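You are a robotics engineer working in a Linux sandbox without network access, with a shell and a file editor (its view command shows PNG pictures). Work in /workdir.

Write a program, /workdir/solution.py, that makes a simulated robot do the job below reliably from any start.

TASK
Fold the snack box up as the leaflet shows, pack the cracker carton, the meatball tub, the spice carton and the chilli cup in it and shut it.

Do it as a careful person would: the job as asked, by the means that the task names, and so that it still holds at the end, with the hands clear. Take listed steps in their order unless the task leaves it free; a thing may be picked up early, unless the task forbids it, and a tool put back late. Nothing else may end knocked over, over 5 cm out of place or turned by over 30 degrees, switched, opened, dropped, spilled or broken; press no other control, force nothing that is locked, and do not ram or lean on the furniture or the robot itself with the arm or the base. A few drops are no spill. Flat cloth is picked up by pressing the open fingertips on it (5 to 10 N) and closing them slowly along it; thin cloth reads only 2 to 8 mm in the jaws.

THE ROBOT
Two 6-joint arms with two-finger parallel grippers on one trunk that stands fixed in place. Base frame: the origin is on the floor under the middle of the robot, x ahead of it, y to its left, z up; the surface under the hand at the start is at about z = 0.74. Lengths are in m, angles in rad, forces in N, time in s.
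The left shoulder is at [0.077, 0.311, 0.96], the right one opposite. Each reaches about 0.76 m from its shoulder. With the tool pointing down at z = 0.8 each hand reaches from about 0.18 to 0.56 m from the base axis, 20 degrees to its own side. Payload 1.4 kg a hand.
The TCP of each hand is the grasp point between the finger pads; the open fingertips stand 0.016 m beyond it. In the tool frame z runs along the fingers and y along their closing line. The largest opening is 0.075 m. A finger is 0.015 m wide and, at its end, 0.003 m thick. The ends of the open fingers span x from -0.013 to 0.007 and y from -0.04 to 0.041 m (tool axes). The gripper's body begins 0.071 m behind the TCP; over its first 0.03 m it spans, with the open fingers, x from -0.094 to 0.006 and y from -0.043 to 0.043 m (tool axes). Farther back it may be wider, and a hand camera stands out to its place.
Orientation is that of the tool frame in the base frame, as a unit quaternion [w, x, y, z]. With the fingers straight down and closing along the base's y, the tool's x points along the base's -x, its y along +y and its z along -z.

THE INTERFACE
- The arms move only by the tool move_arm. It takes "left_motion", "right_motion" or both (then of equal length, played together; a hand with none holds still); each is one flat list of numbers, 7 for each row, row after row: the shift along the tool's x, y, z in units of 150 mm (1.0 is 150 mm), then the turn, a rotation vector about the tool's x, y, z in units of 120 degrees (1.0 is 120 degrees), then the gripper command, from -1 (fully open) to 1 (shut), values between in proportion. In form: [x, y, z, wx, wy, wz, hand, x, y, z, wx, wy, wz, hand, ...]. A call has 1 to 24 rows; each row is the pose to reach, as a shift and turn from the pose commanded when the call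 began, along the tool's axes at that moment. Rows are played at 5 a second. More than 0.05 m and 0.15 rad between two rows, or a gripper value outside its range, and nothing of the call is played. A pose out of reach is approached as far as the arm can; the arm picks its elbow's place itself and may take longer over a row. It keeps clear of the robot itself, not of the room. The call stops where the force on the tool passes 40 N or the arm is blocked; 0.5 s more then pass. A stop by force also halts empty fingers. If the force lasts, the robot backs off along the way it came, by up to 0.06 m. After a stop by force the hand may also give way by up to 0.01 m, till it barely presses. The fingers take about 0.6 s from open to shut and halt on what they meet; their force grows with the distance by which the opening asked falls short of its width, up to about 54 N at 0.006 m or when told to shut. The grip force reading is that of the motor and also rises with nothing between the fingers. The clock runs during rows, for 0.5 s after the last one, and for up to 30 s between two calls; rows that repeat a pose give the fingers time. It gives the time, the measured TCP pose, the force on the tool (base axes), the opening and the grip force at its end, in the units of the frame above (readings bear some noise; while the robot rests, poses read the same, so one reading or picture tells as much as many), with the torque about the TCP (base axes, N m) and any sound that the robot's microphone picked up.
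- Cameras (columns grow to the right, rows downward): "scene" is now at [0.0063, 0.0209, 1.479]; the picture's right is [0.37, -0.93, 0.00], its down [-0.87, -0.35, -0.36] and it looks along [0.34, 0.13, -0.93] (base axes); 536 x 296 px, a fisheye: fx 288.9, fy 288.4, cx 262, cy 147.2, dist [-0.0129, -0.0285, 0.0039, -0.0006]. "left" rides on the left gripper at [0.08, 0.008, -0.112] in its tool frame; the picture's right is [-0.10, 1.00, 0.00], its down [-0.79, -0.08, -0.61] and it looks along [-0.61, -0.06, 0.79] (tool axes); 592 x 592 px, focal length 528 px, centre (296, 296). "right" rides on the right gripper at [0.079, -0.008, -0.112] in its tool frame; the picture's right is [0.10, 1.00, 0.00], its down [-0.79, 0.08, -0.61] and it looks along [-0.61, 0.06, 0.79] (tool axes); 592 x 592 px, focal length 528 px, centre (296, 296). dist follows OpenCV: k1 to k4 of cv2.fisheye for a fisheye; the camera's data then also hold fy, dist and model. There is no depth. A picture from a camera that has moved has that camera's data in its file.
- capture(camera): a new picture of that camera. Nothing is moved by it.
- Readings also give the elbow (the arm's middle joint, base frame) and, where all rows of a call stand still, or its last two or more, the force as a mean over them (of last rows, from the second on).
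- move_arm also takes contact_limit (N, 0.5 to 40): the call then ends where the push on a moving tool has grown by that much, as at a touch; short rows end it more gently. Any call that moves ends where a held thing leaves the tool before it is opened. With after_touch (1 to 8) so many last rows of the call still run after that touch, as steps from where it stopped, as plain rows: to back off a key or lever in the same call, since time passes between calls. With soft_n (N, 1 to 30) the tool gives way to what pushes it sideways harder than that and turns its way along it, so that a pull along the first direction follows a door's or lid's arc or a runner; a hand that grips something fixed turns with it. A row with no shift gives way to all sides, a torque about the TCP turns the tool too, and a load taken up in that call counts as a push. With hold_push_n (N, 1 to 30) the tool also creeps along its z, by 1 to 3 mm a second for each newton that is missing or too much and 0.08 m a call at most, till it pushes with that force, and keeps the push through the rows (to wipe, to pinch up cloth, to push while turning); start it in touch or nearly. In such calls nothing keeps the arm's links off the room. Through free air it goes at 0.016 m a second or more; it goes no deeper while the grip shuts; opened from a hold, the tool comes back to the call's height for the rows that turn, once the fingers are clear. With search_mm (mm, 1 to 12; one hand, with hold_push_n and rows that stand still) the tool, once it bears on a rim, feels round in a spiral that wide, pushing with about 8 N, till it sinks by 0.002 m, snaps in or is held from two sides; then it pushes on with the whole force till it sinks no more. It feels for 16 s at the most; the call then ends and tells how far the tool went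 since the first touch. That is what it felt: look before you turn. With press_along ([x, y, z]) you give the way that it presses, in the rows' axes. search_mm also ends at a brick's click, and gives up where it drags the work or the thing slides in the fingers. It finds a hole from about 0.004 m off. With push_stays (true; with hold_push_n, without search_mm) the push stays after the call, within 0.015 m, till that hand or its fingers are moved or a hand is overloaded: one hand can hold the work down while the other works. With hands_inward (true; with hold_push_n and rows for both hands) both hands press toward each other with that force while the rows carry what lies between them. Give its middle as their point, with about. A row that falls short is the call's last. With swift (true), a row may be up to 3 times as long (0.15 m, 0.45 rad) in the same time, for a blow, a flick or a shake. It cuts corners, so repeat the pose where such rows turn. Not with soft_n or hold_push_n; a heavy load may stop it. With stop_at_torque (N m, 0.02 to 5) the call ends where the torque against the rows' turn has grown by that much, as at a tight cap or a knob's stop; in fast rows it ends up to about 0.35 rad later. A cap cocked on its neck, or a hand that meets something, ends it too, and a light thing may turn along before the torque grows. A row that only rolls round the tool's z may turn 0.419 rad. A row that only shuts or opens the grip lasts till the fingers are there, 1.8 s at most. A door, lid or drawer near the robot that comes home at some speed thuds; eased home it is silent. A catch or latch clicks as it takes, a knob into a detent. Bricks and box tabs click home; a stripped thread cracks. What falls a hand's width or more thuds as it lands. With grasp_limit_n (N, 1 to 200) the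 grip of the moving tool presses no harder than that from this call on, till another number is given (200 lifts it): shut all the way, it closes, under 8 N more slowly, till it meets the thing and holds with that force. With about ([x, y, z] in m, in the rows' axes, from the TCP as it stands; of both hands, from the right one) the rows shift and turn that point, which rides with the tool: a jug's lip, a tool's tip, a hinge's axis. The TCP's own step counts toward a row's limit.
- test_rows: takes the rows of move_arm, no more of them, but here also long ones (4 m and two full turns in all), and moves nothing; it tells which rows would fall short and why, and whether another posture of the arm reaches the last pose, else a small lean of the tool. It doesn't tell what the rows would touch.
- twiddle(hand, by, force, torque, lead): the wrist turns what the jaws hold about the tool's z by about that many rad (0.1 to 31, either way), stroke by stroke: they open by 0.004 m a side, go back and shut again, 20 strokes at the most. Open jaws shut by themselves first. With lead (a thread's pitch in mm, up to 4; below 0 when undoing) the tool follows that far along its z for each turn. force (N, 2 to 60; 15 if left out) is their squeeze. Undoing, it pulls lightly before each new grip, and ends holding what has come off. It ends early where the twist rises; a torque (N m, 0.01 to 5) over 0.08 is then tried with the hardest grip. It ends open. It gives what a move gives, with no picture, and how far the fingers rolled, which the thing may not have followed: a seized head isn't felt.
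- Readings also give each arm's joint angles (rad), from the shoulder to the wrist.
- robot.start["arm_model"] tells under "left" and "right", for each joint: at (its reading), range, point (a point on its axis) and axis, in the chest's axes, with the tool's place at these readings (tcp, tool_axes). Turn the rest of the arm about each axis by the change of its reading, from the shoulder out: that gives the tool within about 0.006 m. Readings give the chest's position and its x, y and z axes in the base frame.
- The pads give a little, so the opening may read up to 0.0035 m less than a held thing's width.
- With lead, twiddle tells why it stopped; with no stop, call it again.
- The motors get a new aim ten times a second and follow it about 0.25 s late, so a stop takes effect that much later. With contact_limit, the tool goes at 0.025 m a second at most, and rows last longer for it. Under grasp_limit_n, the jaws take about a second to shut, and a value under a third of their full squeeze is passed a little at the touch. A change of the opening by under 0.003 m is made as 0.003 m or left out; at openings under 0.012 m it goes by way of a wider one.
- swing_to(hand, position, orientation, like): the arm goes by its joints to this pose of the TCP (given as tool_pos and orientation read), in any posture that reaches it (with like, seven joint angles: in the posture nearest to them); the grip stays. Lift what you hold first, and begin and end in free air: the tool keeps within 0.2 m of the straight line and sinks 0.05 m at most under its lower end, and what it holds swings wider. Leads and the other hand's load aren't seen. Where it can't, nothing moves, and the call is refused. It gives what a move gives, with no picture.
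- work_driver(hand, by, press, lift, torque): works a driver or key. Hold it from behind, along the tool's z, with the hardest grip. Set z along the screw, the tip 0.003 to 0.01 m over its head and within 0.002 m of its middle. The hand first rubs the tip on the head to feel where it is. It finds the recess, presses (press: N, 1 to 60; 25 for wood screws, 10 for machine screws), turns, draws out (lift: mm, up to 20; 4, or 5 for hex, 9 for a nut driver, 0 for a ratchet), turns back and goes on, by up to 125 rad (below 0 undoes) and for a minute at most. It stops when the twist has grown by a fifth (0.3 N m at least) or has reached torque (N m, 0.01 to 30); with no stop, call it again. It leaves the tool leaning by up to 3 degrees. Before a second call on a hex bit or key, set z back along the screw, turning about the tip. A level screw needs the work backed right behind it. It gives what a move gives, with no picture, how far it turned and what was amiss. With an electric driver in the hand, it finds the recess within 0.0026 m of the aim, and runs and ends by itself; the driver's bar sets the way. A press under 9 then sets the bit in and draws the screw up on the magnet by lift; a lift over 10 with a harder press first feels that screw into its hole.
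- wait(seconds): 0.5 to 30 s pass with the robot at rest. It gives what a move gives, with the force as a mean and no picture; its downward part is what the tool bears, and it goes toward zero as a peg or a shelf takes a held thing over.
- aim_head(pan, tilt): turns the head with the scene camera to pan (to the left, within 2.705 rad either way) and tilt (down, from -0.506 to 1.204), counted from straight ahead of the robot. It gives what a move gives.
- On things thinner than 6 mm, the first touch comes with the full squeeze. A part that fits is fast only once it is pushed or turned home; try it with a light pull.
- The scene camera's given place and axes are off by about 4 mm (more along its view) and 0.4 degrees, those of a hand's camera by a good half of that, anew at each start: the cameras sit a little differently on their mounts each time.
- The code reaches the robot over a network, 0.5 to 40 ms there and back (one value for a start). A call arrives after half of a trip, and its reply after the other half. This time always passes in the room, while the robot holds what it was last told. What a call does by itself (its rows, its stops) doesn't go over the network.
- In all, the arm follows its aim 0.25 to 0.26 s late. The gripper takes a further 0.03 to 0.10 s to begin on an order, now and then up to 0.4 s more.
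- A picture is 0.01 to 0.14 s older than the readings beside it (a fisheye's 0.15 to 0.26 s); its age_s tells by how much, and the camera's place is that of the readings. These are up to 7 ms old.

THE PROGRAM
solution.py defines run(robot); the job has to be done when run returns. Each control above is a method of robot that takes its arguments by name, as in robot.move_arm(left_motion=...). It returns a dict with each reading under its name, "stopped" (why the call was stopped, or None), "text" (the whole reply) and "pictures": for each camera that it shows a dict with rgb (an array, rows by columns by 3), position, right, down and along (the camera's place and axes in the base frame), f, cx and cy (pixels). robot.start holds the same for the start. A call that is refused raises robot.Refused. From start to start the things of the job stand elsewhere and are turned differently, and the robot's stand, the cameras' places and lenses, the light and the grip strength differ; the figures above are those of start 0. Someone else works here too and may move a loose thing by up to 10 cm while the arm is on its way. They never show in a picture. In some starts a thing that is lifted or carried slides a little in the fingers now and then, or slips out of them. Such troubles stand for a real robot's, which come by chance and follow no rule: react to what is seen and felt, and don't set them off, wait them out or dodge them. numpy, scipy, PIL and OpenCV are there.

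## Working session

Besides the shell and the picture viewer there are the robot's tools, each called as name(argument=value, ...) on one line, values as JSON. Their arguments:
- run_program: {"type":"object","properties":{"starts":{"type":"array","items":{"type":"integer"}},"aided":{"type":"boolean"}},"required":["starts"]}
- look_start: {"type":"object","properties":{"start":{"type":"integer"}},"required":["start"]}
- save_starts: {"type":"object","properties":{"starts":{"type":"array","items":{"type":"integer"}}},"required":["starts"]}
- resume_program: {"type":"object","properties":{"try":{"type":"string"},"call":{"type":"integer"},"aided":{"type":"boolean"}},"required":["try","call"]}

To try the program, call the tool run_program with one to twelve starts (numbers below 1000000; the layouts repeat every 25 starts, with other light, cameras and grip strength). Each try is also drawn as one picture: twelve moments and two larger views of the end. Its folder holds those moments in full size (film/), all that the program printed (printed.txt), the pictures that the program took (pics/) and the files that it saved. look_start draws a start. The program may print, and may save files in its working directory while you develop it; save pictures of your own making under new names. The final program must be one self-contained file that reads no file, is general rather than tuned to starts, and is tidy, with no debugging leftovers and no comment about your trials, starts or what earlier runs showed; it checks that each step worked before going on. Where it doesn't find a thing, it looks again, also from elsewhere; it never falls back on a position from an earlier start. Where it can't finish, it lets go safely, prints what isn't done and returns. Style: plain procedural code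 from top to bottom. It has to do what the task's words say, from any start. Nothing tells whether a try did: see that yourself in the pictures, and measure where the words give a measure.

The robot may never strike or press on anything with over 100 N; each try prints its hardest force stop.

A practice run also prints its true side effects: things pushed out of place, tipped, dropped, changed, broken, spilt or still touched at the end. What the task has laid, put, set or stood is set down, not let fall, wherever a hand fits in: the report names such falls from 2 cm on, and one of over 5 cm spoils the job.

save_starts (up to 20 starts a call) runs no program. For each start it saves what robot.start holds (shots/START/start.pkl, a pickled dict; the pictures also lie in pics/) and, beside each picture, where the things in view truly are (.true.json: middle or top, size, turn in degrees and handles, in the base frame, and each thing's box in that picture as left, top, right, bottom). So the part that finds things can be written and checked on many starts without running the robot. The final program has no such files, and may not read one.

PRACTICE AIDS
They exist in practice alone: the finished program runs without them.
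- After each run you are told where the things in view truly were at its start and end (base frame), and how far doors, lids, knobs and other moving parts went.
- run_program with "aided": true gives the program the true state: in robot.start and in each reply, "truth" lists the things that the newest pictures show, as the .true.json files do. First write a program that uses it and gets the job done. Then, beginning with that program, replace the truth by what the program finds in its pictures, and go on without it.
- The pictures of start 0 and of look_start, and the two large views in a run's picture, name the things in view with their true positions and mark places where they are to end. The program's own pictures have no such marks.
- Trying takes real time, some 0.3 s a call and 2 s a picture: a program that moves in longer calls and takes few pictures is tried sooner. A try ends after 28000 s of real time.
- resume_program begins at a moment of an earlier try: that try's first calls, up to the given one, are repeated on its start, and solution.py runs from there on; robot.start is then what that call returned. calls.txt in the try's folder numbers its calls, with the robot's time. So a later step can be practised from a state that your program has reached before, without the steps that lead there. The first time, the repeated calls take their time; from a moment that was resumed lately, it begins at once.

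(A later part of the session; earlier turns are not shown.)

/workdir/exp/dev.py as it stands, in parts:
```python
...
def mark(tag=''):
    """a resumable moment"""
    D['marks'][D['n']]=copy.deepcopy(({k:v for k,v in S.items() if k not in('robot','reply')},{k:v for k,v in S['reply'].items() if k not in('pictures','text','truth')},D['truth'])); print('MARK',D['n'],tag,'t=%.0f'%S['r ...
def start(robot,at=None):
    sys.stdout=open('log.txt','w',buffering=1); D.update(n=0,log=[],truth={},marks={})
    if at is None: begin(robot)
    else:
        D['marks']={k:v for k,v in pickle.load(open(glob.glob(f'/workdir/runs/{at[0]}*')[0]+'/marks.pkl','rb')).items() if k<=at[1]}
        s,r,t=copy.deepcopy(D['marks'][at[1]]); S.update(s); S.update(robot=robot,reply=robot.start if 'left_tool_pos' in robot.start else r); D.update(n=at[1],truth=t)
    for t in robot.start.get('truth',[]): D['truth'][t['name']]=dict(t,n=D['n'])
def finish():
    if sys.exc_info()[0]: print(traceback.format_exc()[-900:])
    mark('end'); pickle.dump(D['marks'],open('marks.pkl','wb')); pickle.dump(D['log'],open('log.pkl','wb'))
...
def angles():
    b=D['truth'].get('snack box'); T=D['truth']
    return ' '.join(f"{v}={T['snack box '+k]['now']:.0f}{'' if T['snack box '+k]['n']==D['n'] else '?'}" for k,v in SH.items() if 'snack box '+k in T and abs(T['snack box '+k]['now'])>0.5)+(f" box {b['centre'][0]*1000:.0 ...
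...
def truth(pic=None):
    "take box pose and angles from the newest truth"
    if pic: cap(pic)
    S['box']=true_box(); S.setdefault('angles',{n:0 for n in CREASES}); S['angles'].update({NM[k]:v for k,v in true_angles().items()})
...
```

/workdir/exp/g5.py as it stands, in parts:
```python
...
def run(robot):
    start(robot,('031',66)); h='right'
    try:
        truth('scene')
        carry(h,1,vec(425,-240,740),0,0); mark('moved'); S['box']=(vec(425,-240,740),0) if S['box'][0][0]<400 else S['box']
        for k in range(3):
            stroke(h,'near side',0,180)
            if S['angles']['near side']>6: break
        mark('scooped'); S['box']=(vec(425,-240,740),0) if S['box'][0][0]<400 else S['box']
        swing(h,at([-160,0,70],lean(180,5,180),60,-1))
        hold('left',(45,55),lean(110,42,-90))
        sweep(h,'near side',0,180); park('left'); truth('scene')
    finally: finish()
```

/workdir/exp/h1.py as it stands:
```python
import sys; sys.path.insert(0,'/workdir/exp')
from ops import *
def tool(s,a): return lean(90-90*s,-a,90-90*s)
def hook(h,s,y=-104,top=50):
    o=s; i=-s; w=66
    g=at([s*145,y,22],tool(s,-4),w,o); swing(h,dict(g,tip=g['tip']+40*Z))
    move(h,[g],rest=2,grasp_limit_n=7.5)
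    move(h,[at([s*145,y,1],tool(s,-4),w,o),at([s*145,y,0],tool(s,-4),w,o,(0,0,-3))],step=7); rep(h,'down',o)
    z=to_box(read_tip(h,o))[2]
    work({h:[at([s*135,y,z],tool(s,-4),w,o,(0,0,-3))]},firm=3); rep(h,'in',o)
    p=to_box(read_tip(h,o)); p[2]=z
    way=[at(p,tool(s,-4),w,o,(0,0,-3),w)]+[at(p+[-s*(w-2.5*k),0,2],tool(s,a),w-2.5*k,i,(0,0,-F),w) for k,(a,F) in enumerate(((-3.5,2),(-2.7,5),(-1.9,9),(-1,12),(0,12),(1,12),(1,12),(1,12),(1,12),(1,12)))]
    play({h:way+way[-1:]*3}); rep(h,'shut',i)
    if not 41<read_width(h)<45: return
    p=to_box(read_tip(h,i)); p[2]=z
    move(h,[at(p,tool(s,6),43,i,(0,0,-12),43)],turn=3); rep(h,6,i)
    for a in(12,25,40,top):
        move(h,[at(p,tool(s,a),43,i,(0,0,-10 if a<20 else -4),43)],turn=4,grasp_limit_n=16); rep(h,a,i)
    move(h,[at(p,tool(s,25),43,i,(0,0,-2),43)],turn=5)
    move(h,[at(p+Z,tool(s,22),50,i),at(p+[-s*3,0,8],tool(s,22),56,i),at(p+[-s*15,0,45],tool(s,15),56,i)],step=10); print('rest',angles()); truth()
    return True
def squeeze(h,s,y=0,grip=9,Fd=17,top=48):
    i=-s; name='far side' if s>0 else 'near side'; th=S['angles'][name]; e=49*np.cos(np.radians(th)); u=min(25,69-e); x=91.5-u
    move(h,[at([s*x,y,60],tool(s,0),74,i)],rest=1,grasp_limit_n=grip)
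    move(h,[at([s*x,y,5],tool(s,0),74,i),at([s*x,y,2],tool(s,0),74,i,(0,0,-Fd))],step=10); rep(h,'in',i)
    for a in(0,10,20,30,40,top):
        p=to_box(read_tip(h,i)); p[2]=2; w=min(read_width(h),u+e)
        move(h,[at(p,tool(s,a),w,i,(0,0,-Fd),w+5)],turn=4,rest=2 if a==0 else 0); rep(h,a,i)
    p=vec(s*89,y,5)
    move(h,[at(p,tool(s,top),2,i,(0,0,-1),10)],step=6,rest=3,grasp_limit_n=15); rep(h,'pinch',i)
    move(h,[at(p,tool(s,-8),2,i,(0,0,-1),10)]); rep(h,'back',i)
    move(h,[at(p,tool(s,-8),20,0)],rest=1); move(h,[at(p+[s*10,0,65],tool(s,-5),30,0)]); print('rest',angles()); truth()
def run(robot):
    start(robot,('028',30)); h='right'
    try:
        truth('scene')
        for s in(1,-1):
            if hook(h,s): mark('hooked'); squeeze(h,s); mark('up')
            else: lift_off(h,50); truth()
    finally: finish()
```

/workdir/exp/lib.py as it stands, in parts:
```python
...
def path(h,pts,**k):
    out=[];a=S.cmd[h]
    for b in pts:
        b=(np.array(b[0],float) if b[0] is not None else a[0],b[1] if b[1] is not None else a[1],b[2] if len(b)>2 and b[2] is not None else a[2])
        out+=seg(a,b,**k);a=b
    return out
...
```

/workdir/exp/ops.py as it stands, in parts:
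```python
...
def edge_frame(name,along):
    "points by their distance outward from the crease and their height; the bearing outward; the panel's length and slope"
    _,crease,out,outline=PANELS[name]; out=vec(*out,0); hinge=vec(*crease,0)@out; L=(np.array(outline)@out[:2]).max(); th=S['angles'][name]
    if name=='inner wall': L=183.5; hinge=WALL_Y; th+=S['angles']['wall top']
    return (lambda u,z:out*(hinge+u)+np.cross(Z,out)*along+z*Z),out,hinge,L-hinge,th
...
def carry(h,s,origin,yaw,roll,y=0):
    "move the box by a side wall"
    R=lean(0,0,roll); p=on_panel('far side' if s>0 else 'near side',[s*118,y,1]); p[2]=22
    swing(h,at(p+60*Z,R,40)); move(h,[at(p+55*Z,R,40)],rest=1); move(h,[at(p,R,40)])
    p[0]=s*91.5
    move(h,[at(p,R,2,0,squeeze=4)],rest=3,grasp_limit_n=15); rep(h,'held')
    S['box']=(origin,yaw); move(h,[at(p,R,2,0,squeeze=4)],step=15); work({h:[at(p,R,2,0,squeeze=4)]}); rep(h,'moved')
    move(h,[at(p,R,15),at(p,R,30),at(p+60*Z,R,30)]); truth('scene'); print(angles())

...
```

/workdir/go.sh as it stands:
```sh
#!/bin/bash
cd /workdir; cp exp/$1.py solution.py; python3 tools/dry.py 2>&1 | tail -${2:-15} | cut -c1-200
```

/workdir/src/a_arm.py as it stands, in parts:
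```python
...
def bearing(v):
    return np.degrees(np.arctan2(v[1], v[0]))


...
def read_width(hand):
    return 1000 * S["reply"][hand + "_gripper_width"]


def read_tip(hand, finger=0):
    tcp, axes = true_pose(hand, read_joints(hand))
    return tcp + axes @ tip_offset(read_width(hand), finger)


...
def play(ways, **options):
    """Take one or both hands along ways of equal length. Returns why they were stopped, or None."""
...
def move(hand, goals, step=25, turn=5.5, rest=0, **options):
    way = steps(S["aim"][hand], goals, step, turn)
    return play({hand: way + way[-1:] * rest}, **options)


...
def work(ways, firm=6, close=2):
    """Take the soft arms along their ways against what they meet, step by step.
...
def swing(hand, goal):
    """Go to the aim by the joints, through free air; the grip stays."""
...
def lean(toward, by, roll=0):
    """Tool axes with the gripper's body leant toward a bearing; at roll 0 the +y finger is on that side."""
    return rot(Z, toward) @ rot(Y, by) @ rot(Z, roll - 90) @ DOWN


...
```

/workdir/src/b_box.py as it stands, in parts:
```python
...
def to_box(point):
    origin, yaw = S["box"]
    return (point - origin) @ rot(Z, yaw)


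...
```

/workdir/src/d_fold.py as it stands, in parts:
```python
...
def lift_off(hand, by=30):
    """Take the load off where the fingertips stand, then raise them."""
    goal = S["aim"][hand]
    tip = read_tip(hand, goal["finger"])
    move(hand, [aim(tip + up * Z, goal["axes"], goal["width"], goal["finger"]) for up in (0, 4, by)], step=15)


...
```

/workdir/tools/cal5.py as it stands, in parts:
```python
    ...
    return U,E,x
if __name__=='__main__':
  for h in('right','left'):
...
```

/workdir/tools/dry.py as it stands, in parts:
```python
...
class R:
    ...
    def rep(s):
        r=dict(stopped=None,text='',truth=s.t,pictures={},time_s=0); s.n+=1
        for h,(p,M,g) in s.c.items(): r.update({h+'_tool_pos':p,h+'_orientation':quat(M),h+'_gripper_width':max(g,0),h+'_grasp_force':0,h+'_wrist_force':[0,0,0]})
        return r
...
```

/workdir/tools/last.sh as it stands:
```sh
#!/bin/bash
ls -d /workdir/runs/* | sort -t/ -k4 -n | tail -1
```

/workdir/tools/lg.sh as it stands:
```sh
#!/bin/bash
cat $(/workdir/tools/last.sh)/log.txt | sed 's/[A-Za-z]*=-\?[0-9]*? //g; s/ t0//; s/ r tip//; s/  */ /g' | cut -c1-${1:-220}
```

resume_program(try="runs/028_start4", call=30, aided=true)

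```text
start 4: the program ran to its end; ended at 67 s after 19 calls; force stops 0; side effects: none; picture: runs/049_start4/film.png
truly, at the start (base frame, m): snack box middle [0.392, -0.187, 0.741], turned -180.0 degrees; cracker carton middle [0.344, 0.103, 0.761], turned 144.0 degrees; snack box inside top [0.392, -0.189, 0.743], turned -180.0 degrees; meatball tub middle [0.513, 0.233, 0.762], turned 144.0 degrees; spice carton middle [0.437, 0.128, 0.76], turned 144.0 degrees; chilli cup middle [0.414, 0.225, 0.761], turned 144.0 degrees; snack box right front ear middle [0.275, -0.08, 0.741], turned to -0.0 degrees (shut 90.0, open 0.0); snack box right side middle [0.275, -0.187, 0.741], turned to 0.0 degrees (shut 90.0, open 0.0); goods board middle [0.426, 0.173, 0.746], turned 144.0 degrees; snack box front wall middle [0.391, -0.081, 0.741], turned to -0.0 degrees (shut 90.0, open 0.0); snack box wall top middle [0.391, -0.053, 0.741], turned to -0.0 degrees (shut 90.0, open 0.0); snack box inner wall middle [0.391, -0.025, 0.741], turned to -0.0 degrees (shut 90.0, open 0.0); snack box right back ear middle [0.276, -0.293, 0.741], turned to 0.0 degrees (shut 90.0, open 0.0); snack box back wall middle [0.392, -0.293, 0.741], turned to -0.0 degrees (shut 90.0, open 0.0); snack box left front ear middle [0.507, -0.079, 0.741], turned to -0.0 degrees (shut 90.0, open 0.0); snack box left side middle [0.508, -0.186, 0.741], turned to 0.0 degrees (shut 90.0, open 0.0)
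truly, at the end (base frame, m): snack box middle [0.386, -0.233, 0.742], turned 180.0 degrees; cracker carton middle [0.344, 0.103, 0.761], turned 144.0 degrees; snack box inside top [0.386, -0.234, 0.743], turned 180.0 degrees; meatball tub middle [0.513, 0.233, 0.762], turned 144.0 degrees; spice carton middle [0.437, 0.128, 0.76], turned 144.0 degrees; chilli cup middle [0.414, 0.225, 0.761], turned 144.0 degrees; snack box right back ear middle [0.269, -0.338, 0.743], turned to 1.3 degrees (shut 90.0, open 0.0); snack box right side middle [0.27, -0.232, 0.742], turned to 1.1 degrees (shut 90.0, open 0.0); snack box right lid wing middle [0.279, -0.443, 0.742], turned to 0.0 degrees (shut 90.0, open 0.0); snack box back wall middle [0.385, -0.339, 0.742], turned to -0.0 degrees (shut 90.0, open 0.0); snack box lid middle [0.385, -0.44, 0.741], turned to 0.0 degrees (shut 90.0, open 0.0); snack box right front ear middle [0.27, -0.125, 0.742], turned to 0.0 degrees (shut 90.0, open 0.0); snack box left back ear middle [0.501, -0.339, 0.742], turned to 1.2 degrees (shut 90.0, open 0.0); snack box lid flap middle [0.385, -0.536, 0.742], turned to 0.0 degrees (shut 90.0, open 0.0); snack box front wall middle [0.386, -0.126, 0.742], turned to -0.0 degrees (shut 90.0, open 0.0); snack box left lid wing middle [0.491, -0.444, 0.742], turned to 0.0 degrees (shut 90.0, open 0.0)
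truly, parts that move: snack box right front ear turns from 90 (shut) to 0 (open) degrees: -0 at the start, -0 to -0 on the way, 0 at the end; snack box right side turns from 90 (shut) to 0 (open) degrees: 0 at the start, 0 to 1.1 on the way, 1.1 at the end; snack box front wall turns from 90 (shut) to 0 (open) degrees: -0 at the start, -0 to -0 on the way, -0 at the end; snack box wall top turns from 90 (shut) to 0 (open) degrees: -0 at the start, -0 to -0 on the way, -0 at the end; snack box inner wall turns from 90 (shut) to 0 (open) degrees: -0 at the start, -0 to -0 on the way, -0 at the end; snack box right back ear turns from 90 (shut) to 0 (open) degrees: 0 at the start, 0 to 1.3 on the way, 1.3 at the end; snack box back wall turns from 90 (shut) to 0 (open) degrees: -0 at the start, -0 to -0 on the way, -0 at the end; snack box left front ear turns from 90 (shut) to 0 (open) degrees: -0 at the start, -0 to -0 on the way, 0 at the end
```

```bash
cd /workdir && tools/lg.sh 200
```

```text
34 down [ 142.3 -103.9 -1.2] F [-0. -0.1 -2.4] w 66.0 0.0 | box 386 -235 1 y0
38 in [ 137.4 -103.7 -0.8] F [-1.8 -0.2 -2.9] w 66.1 1.4 | box 385 -235 1 y0
39 shut [ 80.6 -103.6 -0.3] F [ 0.3 0.1 -11.6] w 53.6 7.3 | Sf=2 box 382 -234 1 y0
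43 down [-147. -104.2 -0.1] F [ 0.2 0.2 -2.6] w 65.7 0.0 | Ebf=1 box 380 -234 1 y0
47 in [-139.8 -102. -0.1] F [ 2.6 -0.1 -4.1] w 66.0 0.7 | Ebf=1 box 384 -233 1 y0
48 shut [ -85.6 -104.6 2. ] F [-1. -0.2 -9.4] w 52.2 5.5 | Sn=1 Ebn=1 Ebf=1 box 383 -233 1 y0
MARK 49 end t=67
```

```bash
cd /workdir && python3 - <<'EOF'
s=open('exp/h1.py').read()
s=s.replace('''    if not 41<read_width(h)<45: return
''','''    if read_width(h)<41: return
    p=to_box(read_tip(h,o)); p[2]=z+2
    move(h,[at(p-[s*43,0,2],tool(s,1),43,i,(0,0,-11),43)],step=4,rest=2,grasp_limit_n=13); rep(h,'hook',i)
    if not 41<read_width(h)<45: return
''').replace("o,(0,0,-3))]},firm=3)","o,(0,0,-2))]},firm=4)")
open('exp/h1.py','w').write(s)
EOF
./go.sh h1 3
```

```text
call 47 ['run:42', 'lift_off:16'] row 0 right body -2 .. row 6 right body 1
```

resume_program(try="runs/028_start4", call=30, aided=true)

```text
start 4: the program ran to its end; ended at 97 s after 38 calls; force stops 2, the hardest at 42 N; side effects: snack box is still touched; snack box back is still touched; snack box lid is still touched; picture: runs/050_start4/film.png
truly, at the start (base frame, m): snack box middle [0.392, -0.187, 0.741], turned -180.0 degrees; cracker carton middle [0.344, 0.103, 0.761], turned 144.0 degrees; snack box inside top [0.392, -0.189, 0.743], turned -180.0 degrees; meatball tub middle [0.513, 0.233, 0.762], turned 144.0 degrees; spice carton middle [0.437, 0.128, 0.76], turned 144.0 degrees; chilli cup middle [0.414, 0.225, 0.761], turned 144.0 degrees; snack box right front ear middle [0.275, -0.08, 0.741], turned to -0.0 degrees (shut 90.0, open 0.0); snack box right side middle [0.275, -0.187, 0.741], turned to 0.0 degrees (shut 90.0, open 0.0); goods board middle [0.426, 0.173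, 0.746], turned 144.0 degrees; snack box front wall middle [0.391, -0.081, 0.741], turned to -0.0 degrees (shut 90.0, open 0.0); snack box wall top middle [0.391, -0.053, 0.741], turned to -0.0 degrees (shut 90.0, open 0.0); snack box inner wall middle [0.391, -0.025, 0.741], turned to -0.0 degrees (shut 90.0, open 0.0); snack box right back ear middle [0.276, -0.293, 0.741], turned to 0.0 degrees (shut 90.0, open 0.0); snack box back wall middle [0.392, -0.293, 0.741], turned to -0.0 degrees (shut 90.0, open 0.0); snack box left front ear middle [0.507, -0.079, 0.741], turned to -0.0 degrees (shut 90.0, open 0.0); snack box left side middle [0.508, -0.186, 0.741], turned to 0.0 degrees (shut 90.0, open 0.0)
truly, at the end (base frame, m): snack box middle [0.221, -0.113, 0.809], turned 178.0 degrees; cracker carton middle [0.344, 0.103, 0.761], turned 144.0 degrees; snack box inside top [0.222, -0.115, 0.81], turned 178.0 degrees; meatball tub middle [0.513, 0.233, 0.762], turned 144.0 degrees; spice carton middle [0.437, 0.128, 0.76], turned 144.0 degrees; chilli cup middle [0.414, 0.225, 0.761], turned 144.0 degrees; snack box back wall middle [0.219, -0.219, 0.811], turned to 0.1 degrees (shut 90.0, open 0.0); snack box lid middle [0.217, -0.32, 0.813], turned to 0.4 degrees (shut 90.0, open 0.0); snack box left back ear middle [0.314, -0.222, 0.749], turned to 1.3 degrees (shut 90.0, open 0.0); snack box right back ear middle [0.129, -0.216, 0.884], turned to 0.6 degrees (shut 90.0, open 0.0); snack box left lid wing middle [0.302, -0.326, 0.751], turned to 15.2 degrees (shut 90.0, open 0.0); snack box right lid wing middle [0.134, -0.321, 0.879], turned to -0.6 degrees (shut 90.0, open 0.0); snack box left side middle [0.316, -0.116, 0.747], turned to 27.9 degrees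 (shut 90.0, open 0.0); snack box right side middle [0.131, -0.11, 0.882], turned to 0.7 degrees (shut 90.0, open 0.0); snack box lid flap middle [0.216, -0.417, 0.815], turned to 1.1 degrees (shut 90.0, open 0.0); snack box front wall middle [0.223, -0.007, 0.808], turned to 0.7 degrees (shut 90.0, open 0.0)
truly, parts that move: snack box right front ear turns from 90 (shut) to 0 (open) degrees: -0 at the start, -0 to -0 on the way, -0 at the end; snack box right side turns from 90 (shut) to 0 (open) degrees: 0 at the start, 0 to 0.7 on the way, 0.7 at the end; snack box front wall turns from 90 (shut) to 0 (open) degrees: -0 at the start, -0 to 9.9 on the way, 0.7 at the end; snack box wall top turns from 90 (shut) to 0 (open) degrees: -0 at the start, -0 to -0 on the way, -0 at the end; snack box inner wall turns from 90 (shut) to 0 (open) degrees: -0 at the start, -0 to -0 on the way, -0 at the end; snack box right back ear turns from 90 (shut) to 0 (open) degrees: 0 at the start, 0 to 5.2 on the way, 0.6 at the end; snack box back wall turns from 90 (shut) to 0 (open) degrees: -0 at the start, -1.6 to 3.7 on the way, 0.1 at the end; snack box left front ear turns from 90 (shut) to 0 (open) degrees: -0 at the start, -1.4 to -0 on the way, -0.2 at the end
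```

```bash
cd /workdir && tools/lg.sh 200
```

```text
34 down [ 142.1 -103.6 -1.5] F [-0.1 -0.2 -2.1] w 66.0 0.0 | box 386 -235 1 y0
38 in [ 138.6 -104.7 -1.3] F [-2. -0. -1.9] w 66.1 1.4 | box 386 -235 1 y0
39 shut [ 81.2 -104.2 -0.3] F [ 0.4 0.2 -12.2] w 55.4 5.3 | Sf=2 Ebf=1 box 384 -235 1 y0
40 hook [ 90.4 -104.1 -2.3] F [-0.1 -0.1 -9.8] w 42.8 12.3 | box 381 -234 1 y0
41 6 [ 89.5 -106. -2.4] F [ -0.3 0.1 -11.1] w 42.8 12.5 | Sf=5 box 381 -234 1 y0
42 12 [ 88.9 -106.1 -1.6] F [ 0.4 0.3 -10.7] w 42.6 14.7 | Sf=11 box 381 -234 1 y0
43 25 [ 89.4 -105.2 0.5] F [ 1.1 0.4 -5.9] w 42.4 15.3 | Sf=24 Ebf=-1 box 381 -234 1 y0
44 40 [ 89.8 -104.1 1.3] F [ 3.1 0.5 -7.7] w 42.4 14.8 | Sf=39 Ebf=-2 BW=-1 L=1 box 381 -234 1 y-1
45 50 [ 90.4 -104. 2.5] F [ 4.2 0.6 -8.3] w 42.4 14.4 | Sf=50 Ebf=-2 BW=-2 L=1 box 382 -233 1 y-1
rest Sf=21 Ebf=-3 FW=1 BW=-1 box 367 -234 25 y-1 t10
MARK 47 hooked t=63
49 in [67.2 -1.2 -3.2] F [ -0.3 -0.2 -14.5] w 74.1 0.1 | Sf=17 Ebn=2 Ebf=1 FW=2 BW=3 box 342 -130 5 y-1 t3
50 0 [70.2 -2.9 -2.9] F [ -0. -0.5 -14. ] w 56.5 3.2 | Sf=16 Ebn=2 Ebf=2 FW=2 BW=3 box 344 -131 4 y-1 t3
51 10 [70. -1.7 -2.5] F [ -0.4 -0.8 -13.4] w 42.8 7.4 | Sf=16 Ebn=2 Ebf=2 FW=2 BW=3 box 346 -131 4 y-1 t3
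52 20 [68. -1.4 -2.3] F [ -1.3 -0.9 -14. ] w 42.6 6.1 | Sf=26 Ebn=1 FW=7 BW=1 box 346 -131 3 y-1 t2
53 30 [62.4 -1.3 -3.1] F [ -1.5 -0.8 -13.7] w 42.6 5.9 | Sf=36 Ebn=1 Ebf=-1 FW=10 L=1 box 344 -130 2 y-2 t1
 >> 54 stopped in row 3 (right hand): the arm was blocked; the commanded pose is now the measured one
54 40 [72.6 1.3 8.5] F [0. 0. 0.] w 42.8 8.0 | Sf=46 Ebn=1 Ebf=-2 FW=2 BW=-2 L=3 Wn=1 box 348 -126 7 y-3 t2
55 48 [62.3 1.2 -1.8] F [ 5.9 1.1 -18.2] w 42.6 6.6 | Sf=52 Eff=-1 Ebn=1 Ebf=-2 FW=4 BW=-1 L=3 Wn=1 box 343 -127 5 y-2 t2
56 pinch [82.9 3.8 4. ] F [ 6.1 1. -8.3] w 42.4 15.9 | Sf=56 Eff=-1 Ebn=1 Ebf=-2 FW=4 BW=-2 L=3 Wn=1 box 353 -129 5 y0 t2
57 back [72.4 0. 4.5] F [-0.4 0.3 -0.5] w 42.6 15.9 | Sf=12 Ebn=1 Ebf=-1 FW=2 BW=1 L=1 Wf=1 box 350 -128 29 y-1 t14
rest Sf=12 Ebn=1 Ebf=-3 FW=1 BW=-2 Wf=1 box 348 -132 77 y-2 t15
MARK 59 up t=82
 >> 61 stopped in row 3 (right hand): the force on the tool passed its limit at 40 N (the readings are from after the stop); the commanded pose is now the measured one
 >> 62 right hand out of reach, approached as far as the arm can: row 7 (row 7: the arm would meet the robot's body; short by 0.004 m and 0.017 rad)
 >> 62 stopped in row 8 (right hand): the force on the tool passed its limit at 42 N (the readings are from after the stop); the commanded pose is now the measured one
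62 down [-93.3 -88.2 46. ] F [0. 0. 0.] w 65.8 0.0 | Sn=1 Sf=34 Ebn=1 Ebf=3 BW=3 L=6 LF=1 Wn=-1 Wf=26 box 218 -99 68 y6 t40
 >> 64 right hand out of reach, approached as far as the arm can: row 1 (row 1: the arm would meet the robot's body; short by 0.031 m and 0.105 rad)
 >> 65 right hand out of reach, approached as far as the arm can: row 1 (row 1: the arm would meet the robot's body; short by 0.013 m and 0.052 rad)
66 in [-108.4 -99. 51.3] F [-6.3 -0.2 -3.5] w 65.7 0.0 | Sn=1 Sf=34 Ebn=1 Ebf=2 BW=4 L=5 LF=1 Wn=-1 Wf=21 box 208 -108 73 y4 t42
67 shut [ -74.7 -109.7 47.8] F [ -1.4 2.6 -11.5] w 13.3 0.1 | Sn=1 Sf=28 Ebn=1 Ebf=1 FW=1 BW=1 L=1 LF=1 Wn=-1 Wf=16 box 225 -114 66 y-1 t38
MARK 68 end t=96
```

```bash
cd /workdir
cat > exp/h2.py <<'EOF'
import sys; sys.path.insert(0,'/workdir/exp')
from ops import *
def stroke2(h,name,along,roll,grip=9,Fd=17,top=45):
    pt,out,hinge,L,th=edge_frame(name,along); az=bearing(out); o=1 if roll==0 else -1; i=-o
    R=lambda a:lean(az,-a,roll); e=L*np.cos(np.radians(th)); print(name,th)
    w=min(74,e+33)
    g=at(pt(e+6,22+L*np.sin(np.radians(th))),R(-3.5),w,o)
    if np.linalg.norm(g['tip']-S['aim'][h]['tip'])>110: swing(h,dict(g,tip=g['tip']+40*Z))
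    move(h,[g],rest=2,grasp_limit_n=7.5)
    if th<5:
        move(h,[at(pt(e+6,1),R(-3.5),w,o),at(pt(e+6,0),R(-3.5),w,o,(0,0,-2))],step=7)
        z=to_box(read_tip(h,o))[2]
        work({h:[at(pt(e-4,z),R(-3.5),w,o,(0,0,-2))]},firm=4); rep(h,'in',o)
        p=to_box(read_tip(h,o)); p[2]=z
        way=[at(p-out*(w-2.5*k)+2*Z,R(a),w-2.5*k,i,(0,0,-F),w) for k,(a,F) in zip((0,1,2,3,3),((-3,2),(-2.2,6),(-1.4,10),(-0.5,14),(0.5,Fd)))]
        play({h:way+way[-1:]*2})
    else:
        move(h,[at(pt(e+5-w,4),R(0),w,i),at(pt(e+5-w,2),R(0),w,i,(0,0,-Fd))],step=8)
        move(h,[at(pt(e+5-w,2),R(0),w-5,i,(0,0,-Fd),w)],rest=3)
    rep(h,'shut',i)
    for a in np.linspace(0,top,6)[1:]:
        p=to_box(read_tip(h,i)); p[2]=2; w=read_width(h)
        if w<e-3: break
        move(h,[at(p,R(a),w-1,i,(0,0,-Fd),w+5)],turn=4,grasp_limit_n=grip); rep(h,'%.0f'%a,i)
    p=to_box(read_tip(h,i)); p[2]=2; w=read_width(h); a=np.degrees(np.arccos(-S['aim'][h]['axes'][2,2]))
    if th>15 and w<e:
        p=pt(-2,5)
        move(h,[at(p,R(48),2,i,(0,0,-1),10)],step=6,rest=3,grasp_limit_n=15); rep(h,'pinch',i)
        move(h,[at(p,R(-8),2,i,(0,0,-1),10)]); rep(h,'back',i)
        move(h,[at(p,R(-8),20,0)],rest=1); move(h,[at(p+out*10+65*Z,R(-5),30,0)])
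    else:
        b=a/2.5
        move(h,[at(p,R(b),w,i,(0,0,-Fd),w+5),at(p,R(b),74,i,(0,0,-5)),at(p+2*Z,R(b),74,i),at(p+55*Z,R(0),74,i)],step=15)
    print('rest',angles()); truth()
def run(robot):
    start(robot,('028',30)); h='right'
    try:
        truth('scene')
        for name,roll in(('far side',0),('near side',180)):
            for k in range(4):
                stroke2(h,name,0,roll)
                if S['angles'][name]>65: break
            mark(name)
    finally: finish()
if __name__=='__main__': pass
EOF
./go.sh h2 3
```

```text
call 86 ['run:41', 'stroke2:9'] row 0 right body -4
call 92 ['run:41', 'stroke2:16'] row 3 right body 2 .. row 6 right body -1
call 93 ['run:41', 'stroke2:33'] row 0 right body -8 .. row 13 right body -17
```

resume_program(try="runs/028_start4", call=30, aided=true)

```text
start 4: the program ran to its end; ended at 140 s after 73 calls; force stops 0; side effects: none; picture: runs/051_start4/film.png
truly, at the start (base frame, m): snack box middle [0.392, -0.187, 0.741], turned -180.0 degrees; cracker carton middle [0.344, 0.103, 0.761], turned 144.0 degrees; snack box inside top [0.392, -0.189, 0.743], turned -180.0 degrees; meatball tub middle [0.513, 0.233, 0.762], turned 144.0 degrees; spice carton middle [0.437, 0.128, 0.76], turned 144.0 degrees; chilli cup middle [0.414, 0.225, 0.761], turned 144.0 degrees; snack box right front ear middle [0.275, -0.08, 0.741], turned to -0.0 degrees (shut 90.0, open 0.0); snack box right side middle [0.275, -0.187, 0.741], turned to 0.0 degrees (shut 90.0, open 0.0); goods board middle [0.426, 0.173, 0.746], turned 144.0 degrees; snack box front wall middle [0.391, -0.081, 0.741], turned to -0.0 degrees (shut 90.0, open 0.0); snack box wall top middle [0.391, -0.053, 0.741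], turned to -0.0 degrees (shut 90.0, open 0.0); snack box inner wall middle [0.391, -0.025, 0.741], turned to -0.0 degrees (shut 90.0, open 0.0); snack box right back ear middle [0.276, -0.293, 0.741], turned to 0.0 degrees (shut 90.0, open 0.0); snack box back wall middle [0.392, -0.293, 0.741], turned to -0.0 degrees (shut 90.0, open 0.0); snack box left front ear middle [0.507, -0.079, 0.741], turned to -0.0 degrees (shut 90.0, open 0.0); snack box left side middle [0.508, -0.186, 0.741], turned to 0.0 degrees (shut 90.0, open 0.0)
truly, at the end (base frame, m): snack box middle [0.36, -0.241, 0.742], turned -178.0 degrees; cracker carton middle [0.344, 0.103, 0.761], turned 144.0 degrees; snack box inside top [0.36, -0.243, 0.743], turned -178.0 degrees; meatball tub middle [0.513, 0.233, 0.762], turned 144.0 degrees; spice carton middle [0.437, 0.128, 0.76], turned 144.0 degrees; chilli cup middle [0.414, 0.225, 0.761], turned 144.0 degrees; snack box right side middle [0.244, -0.245, 0.743], turned to 2.8 degrees (shut 90.0, open 0.0); snack box right front ear middle [0.24, -0.138, 0.743], turned to 0.0 degrees (shut 90.0, open 0.0); snack box right back ear middle [0.248, -0.351, 0.743], turned to 0.1 degrees (shut 90.0, open 0.0); snack box front wall middle [0.356, -0.135, 0.742], turned to 0.0 degrees (shut 90.0, open 0.0); snack box back wall middle [0.363, -0.348, 0.742], turned to 0.0 degrees (shut 90.0, open 0.0); snack box wall top middle [0.355, -0.107, 0.742], turned to 0.0 degrees (shut 90.0, open 0.0); snack box inner wall middle [0.354, -0.08, 0.742], turned to -0.0 degrees (shut 90.0, open 0.0); snack box right lid wing middle [0.261, -0.455, 0.742], turned to 0.1 degrees (shut 90.0, open 0.0); snack box left side middle [0.476, -0.238, 0.742],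 turned to 0.0 degrees (shut 90.0, open 0.0); snack box lid middle [0.367, -0.449, 0.741], turned to -0.0 degrees (shut 90.0, open 0.0)
truly, parts that move: snack box right front ear turns from 90 (shut) to 0 (open) degrees: -0 at the start, -0 to -0 on the way, 0 at the end; snack box right side turns from 90 (shut) to 0 (open) degrees: 0 at the start, 0 to 12.7 on the way, 2.8 at the end; snack box front wall turns from 90 (shut) to 0 (open) degrees: -0 at the start, -0 to 0.1 on the way, 0 at the end; snack box wall top turns from 90 (shut) to 0 (open) degrees: -0 at the start, -0 to 0.1 on the way, 0 at the end; snack box inner wall turns from 90 (shut) to 0 (open) degrees: -0 at the start, -0 to -0 on the way, -0 at the end; snack box right back ear turns from 90 (shut) to 0 (open) degrees: 0 at the start, 0 to 0.1 on the way, 0.1 at the end; snack box back wall turns from 90 (shut) to 0 (open) degrees: -0 at the start, -0 to 0.1 on the way, 0 at the end; snack box left front ear turns from 90 (shut) to 0 (open) degrees: -0 at the start, -0 to -0 on the way, 0 at the end
```

```bash
cd /workdir && tools/lg.sh 200
```

```text
far side 0.0
37 in [138.1 0.7 -1.1] F [-1.3 -0.4 -1.3] w 74.2 0.7 | box 384 -235 1 y0
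38 shut [73. -0. -0.5] F [ -0.1 -0.1 -15.7] w 62.4 8.2 | Sf=4 box 382 -235 0 y0
39 9 [75.4 -1.1 -0.4] F [ 0.2 -0.3 -14.8] w 41.1 0.0 | box 382 -236 0 y0
rest box 380 -236 1 y0
far side 0.0
44 in [138.3 -0.5 -0.4] F [-1. -0.2 -1.7] w 74.2 0.6 | box 379 -236 1 y0
45 shut [72.6 -1.3 -0.3] F [ 0.1 0.1 -17. ] w 64.2 5.9 | Sf=3 box 377 -237 0 y1
46 9 [75.8 -2.6 -0. ] F [ -0.1 -0.3 -14.8] w 46.8 0.1 | box 375 -237 0 y1
47 18 [75.7 -2.6 -0.4] F [ 0.3 -0.2 -15.3] w 26.0 0.0 | box 376 -237 0 y1
rest box 374 -237 1 y1
far side 0.1
53 in [138. 0.5 -1.1] F [-1.3 0. -1.6] w 74.0 0.7 | box 373 -237 1 y1
54 shut [73.6 -1. -0.4] F [ 0.2 0.3 -17. ] w 62.2 6.9 | Sf=3 box 370 -238 0 y1
55 9 [76.3 -3.4 -0.2] F [ 0.3 -0. -15.2] w 40.8 0.1 | box 370 -238 0 y1
rest box 368 -239 1 y1
far side 0.0
62 in [136.6 -0.6 -1.4] F [-2.4 -0.6 -1.8] w 74.4 0.7 | box 366 -239 1 y1
63 shut [67.8 -1.9 -0.2] F [ -0. -0.1 -16. ] w 65.3 5.1 | Sf=4 box 361 -240 0 y1
64 9 [70.8 -2.8 0.1] F [ 0.2 -0.3 -14.8] w 44.4 0.1 | box 361 -240 0 y1
rest box 359 -241 1 y1
MARK 65 far side t=90
near side 0.0
72 in [-130.3 0.5 0.5] F [-0.8 -0.3 -1.7] w 73.8 0.0 | box 371 -241 1 y0
 >> 73 right hand out of reach, approached as far as the arm can: row 5 (row 5: the arm would meet the robot's body; short by 0.008 m and 0.052 rad)
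73 shut [-67.5 -0.2 1.6] F [ -1.1 -0.9 -13.6] w 63.3 4.3 | Sn=3 box 371 -241 0 y0
74 9 [-68.6 -0. 2. ] F [ -0.7 -0.9 -13.1] w 60.4 6.0 | Sn=13 box 371 -241 0 y0
75 18 [-70.2 -0.8 2.5] F [ -0.9 -0.9 -12.3] w 40.6 0.1 | Sn=1 box 369 -242 0 y0
rest Sn=1 box 369 -241 1 y0
near side 1.3
82 in [-141.3 -2.3 0.5] F [-0.6 -1.9 -0.3] w 74.2 0.4 | Sn=1 box 369 -241 1 y0
83 shut [-81.4 -2.8 2.1] F [ -1.2 -0.8 -13.4] w 58.8 5.0 | Sn=4 box 371 -242 0 y0
84 9 [-84.3 -3.5 2.4] F [ -0.7 -0.8 -13.1] w 52.9 6.6 | Sn=11 box 373 -242 0 y0
85 18 [-85.7 -4.4 2.4] F [ -0.6 -1.1 -11.8] w 38.5 0.1 | Sn=3 box 374 -242 0 y0
rest Sn=3 box 374 -242 1 y0
near side 3.1
92 in [-140. -1.7 3.5] F [-1. -1.7 -0.2] w 73.6 0.2 | box 373 -244 1 y1
93 shut [-89.7 -3.4 2.3] F [ -2.1 -1.3 -10.5] w 44.4 1.3 | box 372 -244 0 y1
rest Sn=3 box 356 -240 1 y2
near side 2.8
100 in [-139.8 -1. 3.1] F [-1.6 -4.4 1.6] w 74.2 0.0 | box 355 -241 1 y2
 >> 101 right hand out of reach, approached as far as the arm can: row 4 (row 4: the arm would meet the robot's body; short by 0.01 m and 0.052 rad)
101 shut [-85.9 -0.7 3.7] F [-3.1 -2.4 -7.1] w 52.5 0.1 | box 357 -242 1 y2
102 9 [-89.8 -2.1 3.2] F [-2.2 -2.3 -6.7] w 34.0 0.1 | Sn=3 box 357 -242 0 y2
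rest Sn=3 box 360 -241 1 y2
MARK 103 near side t=140
MARK 103 end t=140
```

```bash
cd /workdir
python3 - <<'EOF'
s=open('exp/h1.py').read()
a=s.index("    move(h,[at(p,tool(s,25)"); b=s.index("    return True")
s=s[:a]+'''    p=to_box(read_tip(h,i))
    move(h,[at(p+Z,tool(s,top),43,i,0*Z,43)],rest=1); rep(h,'light',i)
    move(h,[at(p+2*Z,tool(s,top),48,i),at(p+[-s*3,0,6],tool(s,top),50,i),at(p+[-s*12,0,25],tool(s,top),50,i),at(p+[-s*12,0,55],tool(s,10),50,i)],step=10); print('rest',angles()); truth()
'''+s[b:]
s=s.replace("p=to_box(read_tip(h,i)); p[2]=z\n    move(h,[at(p,tool(s,6)","p=to_box(read_tip(h,i)); p[2]=z+1\n    move(h,[at(p,tool(s,6)")
s=s.replace("move(h,[at(p,tool(s,a),43,i,(0,0,-10 if a<20 else -4),43)]","move(h,[at(p+Z*a/12,tool(s,a),43,i,(0,0,-8 if a<20 else -2),43)]")
s=s.replace("        for s in(1,-1):\n            if hook(h,s): mark('hooked'); squeeze(h,s); mark('up')\n            else: lift_off(h,50); truth()",
"""        if hook(h,1): mark('hooked'); squeeze(h,1); mark('up')
        if S['angles']['far side']>60: carry(h,1,vec(420,-235,740),0,0)
        if hook(h,-1): mark('hooked'); squeeze(h,-1); mark('up')""")
s=s.replace("rep(h,a,i)\n    p=vec(s*89,y,5)","rep(h,a,i)\n        if read_width(h)<30: break\n    p=vec(s*89,y,5)").replace("Fd=17,top=48","Fd=15,top=45")
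open('exp/h1.py','w').write(s)
EOF
./go.sh h1 3
```

```text
(no output)
```

resume_program(try="runs/028_start4", call=30, aided=true)

```text
start 4: the program ran to its end; ended at 63 s after 16 calls; force stops 0; side effects: snack box back is still touched; picture: runs/052_start4/film.png
truly, at the start (base frame, m): snack box middle [0.392, -0.187, 0.741], turned -180.0 degrees; cracker carton middle [0.344, 0.103, 0.761], turned 144.0 degrees; snack box inside top [0.392, -0.189, 0.743], turned -180.0 degrees; meatball tub middle [0.513, 0.233, 0.762], turned 144.0 degrees; spice carton middle [0.437, 0.128, 0.76], turned 144.0 degrees; chilli cup middle [0.414, 0.225, 0.761], turned 144.0 degrees; snack box right front ear middle [0.275, -0.08, 0.741], turned to -0.0 degrees (shut 90.0, open 0.0); snack box right side middle [0.275, -0.187, 0.741], turned to 0.0 degrees (shut 90.0, open 0.0); goods board middle [0.426, 0.173, 0.746], turned 144.0 degrees; snack box front wall middle [0.391, -0.081, 0.741], turned to -0.0 degrees (shut 90.0, open 0.0); snack box wall top middle [0.391, -0.053, 0.741], turned to -0.0 degrees (shut 90.0, open 0.0); snack box inner wall middle [0.391, -0.025, 0.741], turned to -0.0 degrees (shut 90.0, open 0.0); snack box right back ear middle [0.276, -0.293, 0.741], turned to 0.0 degrees (shut 90.0, open 0.0); snack box back wall middle [0.392, -0.293, 0.741], turned to -0.0 degrees (shut 90.0, open 0.0); snack box left front ear middle [0.507, -0.079, 0.741], turned to -0.0 degrees (shut 90.0, open 0.0); snack box left side middle [0.508, -0.186, 0.741], turned to 0.0 degrees (shut 90.0, open 0.0)
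truly, at the end (base frame, m): snack box middle [0.351, -0.232, 0.742], turned 177.0 degrees; cracker carton middle [0.344, 0.103, 0.761], turned 144.0 degrees; snack box inside top [0.351, -0.234, 0.743], turned 177.0 degrees; meatball tub middle [0.513, 0.233, 0.762], turned 144.0 degrees; spice carton middle [0.437, 0.128, 0.76], turned 144.0 degrees; chilli cup middle [0.414, 0.225, 0.761], turned 144.0 degrees; snack box right back ear middle [0.229, -0.332, 0.742], turned to 0.0 degrees (shut 90.0, open 0.0); snack box back wall middle [0.345, -0.338, 0.741], turned to -0.0 degrees (shut 90.0, open 0.0); snack box right lid wing middle [0.233, -0.437, 0.742], turned to 0.0 degrees (shut 90.0, open 0.0); snack box right side middle [0.235, -0.226, 0.742], turned to 0.0 degrees (shut 90.0, open 0.0); snack box lid middle [0.339, -0.439, 0.742], turned to 0.0 degrees (shut 90.0, open 0.0); snack box left back ear middle [0.461, -0.344, 0.742], turned to 1.0 degrees (shut 90.0, open 0.0); snack box left lid wing middle [0.445, -0.448, 0.742], turned to 0.0 degrees (shut 90.0, open 0.0); snack box lid flap middle [0.334, -0.536, 0.742], turned to 0.0 degrees (shut 90.0, open 0.0); snack box left side middle [0.467, -0.239, 0.742], turned to 1.1 degrees (shut 90.0, open 0.0); snack box right front ear middle [0.241, -0.119, 0.742], turned to 0.0 degrees (shut 90.0, open 0.0)
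truly, parts that move: snack box right front ear turns from 90 (shut) to 0 (open) degrees: -0 at the start, -0 to -0 on the way, 0 at the end; snack box right side turns from 90 (shut) to 0 (open) degrees: 0 at the start, 0 to 0 on the way, 0 at the end; snack box front wall turns from 90 (shut) to 0 (open) degrees: -0 at the start, -0 to -0 on the way, -0 at the end; snack box wall top turns from 90 (shut) to 0 (open) degrees: -0 at the start, -0 to -0 on the way, -0 at the end; snack box inner wall turns from 90 (shut) to 0 (open) degrees: -0 at the start, -0 to -0 on the way, -0 at the end; snack box right back ear turns from 90 (shut) to 0 (open) degrees: 0 at the start, 0 to 0 on the way, 0 at the end; snack box back wall turns from 90 (shut) to 0 (open) degrees: -0 at the start, -0 to -0 on the way, -0 at the end; snack box left front ear turns from 90 (shut) to 0 (open) degrees: -0 at the start, -0 to -0 on the way, 0 at the end
```

```bash
cd /workdir && tools/lg.sh 200
```

```text
34 down [ 143.1 -104. -1.4] F [ 0. -0.2 -2.7] w 65.8 0.0 | box 386 -235 1 y0
38 in [ 135.6 -104.4 -1.3] F [-1.6 -0. -2.1] w 66.1 0.3 | box 385 -235 1 y0
39 shut [ 78.6 -103.2 -0.5] F [ 0.5 0. -12.3] w 52.5 5.9 | Sf=2 box 380 -234 1 y0
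40 hook [ 83.7 -103. 0.1] F [ 0.2 0.1 -11.3] w 46.2 7.9 | Sf=3 Ebf=1 box 378 -234 1 y0
43 down [-146.5 -103.9 2.5] F [ 0.7 0.6 -7.9] w 66.1 0.0 | Sf=1 Ebf=1 box 348 -233 1 y-4
45 in [-136.8 -103.2 3.6] F [ 1.7 0.3 -4.3] w 66.1 0.5 | Sf=1 Ebf=1 box 352 -232 1 y-3
46 shut [-102. -106.2 2.5] F [-1.7 -0.3 -6.8] w 22.1 2.0 | Sf=1 Ebf=1 box 351 -232 1 y-3
MARK 46 end t=63
```

```bash
cd /workdir && python3 - <<'EOF'
s=open('exp/h1.py').read()
s=s.replace("""    if not 41<read_width(h)<45: return
""","""    for k in range(3):
        if read_width(h)>43.5: move(h,[S['aim'][h]],rest=2); rep(h,'hook',i)
    if not 41<read_width(h)<44: raise Exception('no hook')
""").replace("if read_width(h)<41: return","if read_width(h)<41: raise Exception('missed')").replace("grasp_limit_n=13","grasp_limit_n=15")
open('exp/h1.py','w').write(s)
EOF
./go.sh h1 3
```

```text
    if read_width(h)<41: raise Exception('missed')
                         ^^^^^^^^^^^^^^^^^^^^^^^^^
Exception: missed
```

resume_program(try="runs/028_start4", call=30, aided=true)

```text
start 4: the program crashed; ended at 100 s after 41 calls; force stops 0; side effects: snack box back is still touched; snack box right back ear is still touched; picture: runs/053_start4/film.png
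truly, at the start (base frame, m): snack box middle [0.392, -0.187, 0.741], turned -180.0 degrees; cracker carton middle [0.344, 0.103, 0.761], turned 144.0 degrees; snack box inside top [0.392, -0.189, 0.743], turned -180.0 degrees; meatball tub middle [0.513, 0.233, 0.762], turned 144.0 degrees; spice carton middle [0.437, 0.128, 0.76], turned 144.0 degrees; chilli cup middle [0.414, 0.225, 0.761], turned 144.0 degrees; snack box right front ear middle [0.275, -0.08, 0.741], turned to -0.0 degrees (shut 90.0, open 0.0); snack box right side middle [0.275, -0.187, 0.741], turned to 0.0 degrees (shut 90.0, open 0.0); goods board middle [0.426, 0.173, 0.746], turned 144.0 degrees; snack box front wall middle [0.391, -0.081, 0.741], turned to -0.0 degrees (shut 90.0, open 0.0); snack box wall top middle [0.391, -0.053, 0.741], turned to -0.0 degrees (shut 90.0, open 0.0); snack box inner wall middle [0.391, -0.025, 0.741], turned to -0.0 degrees (shut 90.0, open 0.0); snack box right back ear middle [0.276, -0.293, 0.741], turned to 0.0 degrees (shut 90.0, open 0.0); snack box back wall middle [0.392, -0.293, 0.741], turned to -0.0 degrees (shut 90.0, open 0.0); snack box left front ear middle [0.507, -0.079, 0.741], turned to -0.0 degrees (shut 90.0, open 0.0); snack box left side middle [0.508, -0.186, 0.741], turned to 0.0 degrees (shut 90.0, open 0.0)
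truly, at the end (base frame, m): snack box middle [0.378, -0.227, 0.742], turned 179.0 degrees; cracker carton middle [0.344, 0.103, 0.761], turned 144.0 degrees; snack box inside top [0.378, -0.228, 0.743], turned 179.0 degrees; meatball tub middle [0.513, 0.233, 0.762], turned 144.0 degrees; spice carton middle [0.437, 0.128, 0.76], turned 144.0 degrees; chilli cup middle [0.414, 0.225, 0.761], turned 144.0 degrees; snack box right back ear middle [0.261, -0.331, 0.743], turned to 1.0 degrees (shut 90.0, open 0.0); snack box right side middle [0.262, -0.225, 0.743], turned to 2.3 degrees (shut 90.0, open 0.0); snack box right lid wing middle [0.269, -0.435, 0.742], turned to 0.1 degrees (shut 90.0, open 0.0); snack box back wall middle [0.377, -0.333, 0.741], turned to -0.0 degrees (shut 90.0, open 0.0); snack box lid middle [0.375, -0.434, 0.742], turned to 0.0 degrees (shut 90.0, open 0.0); snack box right front ear middle [0.264, -0.117, 0.743], turned to 0.7 degrees (shut 90.0, open 0.0); snack box left back ear middle [0.488, -0.334, 0.756], turned to 0.9 degrees (shut 90.0, open 0.0); snack box lid flap middle [0.374, -0.53, 0.742], turned to 0.1 degrees (shut 90.0, open 0.0); snack box front wall middle [0.38, -0.12, 0.742], turned to -0.0 degrees (shut 90.0, open 0.0); snack box left lid wing middle [0.481, -0.439, 0.742], turned to 1.2 degrees (shut 90.0, open 0.0)
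truly, parts that move: snack box right front ear turns from 90 (shut) to 0 (open) degrees: -0 at the start, -0 to 0.7 on the way, 0.7 at the end; snack box right side turns from 90 (shut) to 0 (open) degrees: 0 at the start, 0 to 2.6 on the way, 2.3 at the end; snack box front wall turns from 90 (shut) to 0 (open) degrees: -0 at the start, -0 to 0.3 on the way, -0 at the end; snack box wall top turns from 90 (shut) to 0 (open) degrees: -0 at the start, -0 to 0.1 on the way, 0.1 at the end; snack box inner wall turns from 90 (shut) to 0 (open) degrees: -0 at the start, -0 to -0 on the way, -0 at the end; snack box right back ear turns from 90 (shut) to 0 (open) degrees: 0 at the start, 0 to 2.1 on the way, 1 at the end; snack box back wall turns from 90 (shut) to 0 (open) degrees: -0 at the start, -2.1 to 0.2 on the way, -0 at the end; snack box left front ear turns from 90 (shut) to 0 (open) degrees: -0 at the start, -0.2 to -0 on the way, -0.2 at the end
Traceback (most recent call last):
  File "solution.py", line 46, in run
    if hook(h,-1): mark('hooked'); squeeze(h,-1); mark('up')
       ~~~~^^^^^^
  File "solution.py", line 19, in hook
    if not 41<read_width(h)<44: raise Exception('no hook')
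                                ^^^^^^^^^^^^^^^^^^^^^^^^^^
Exception: no hook
```

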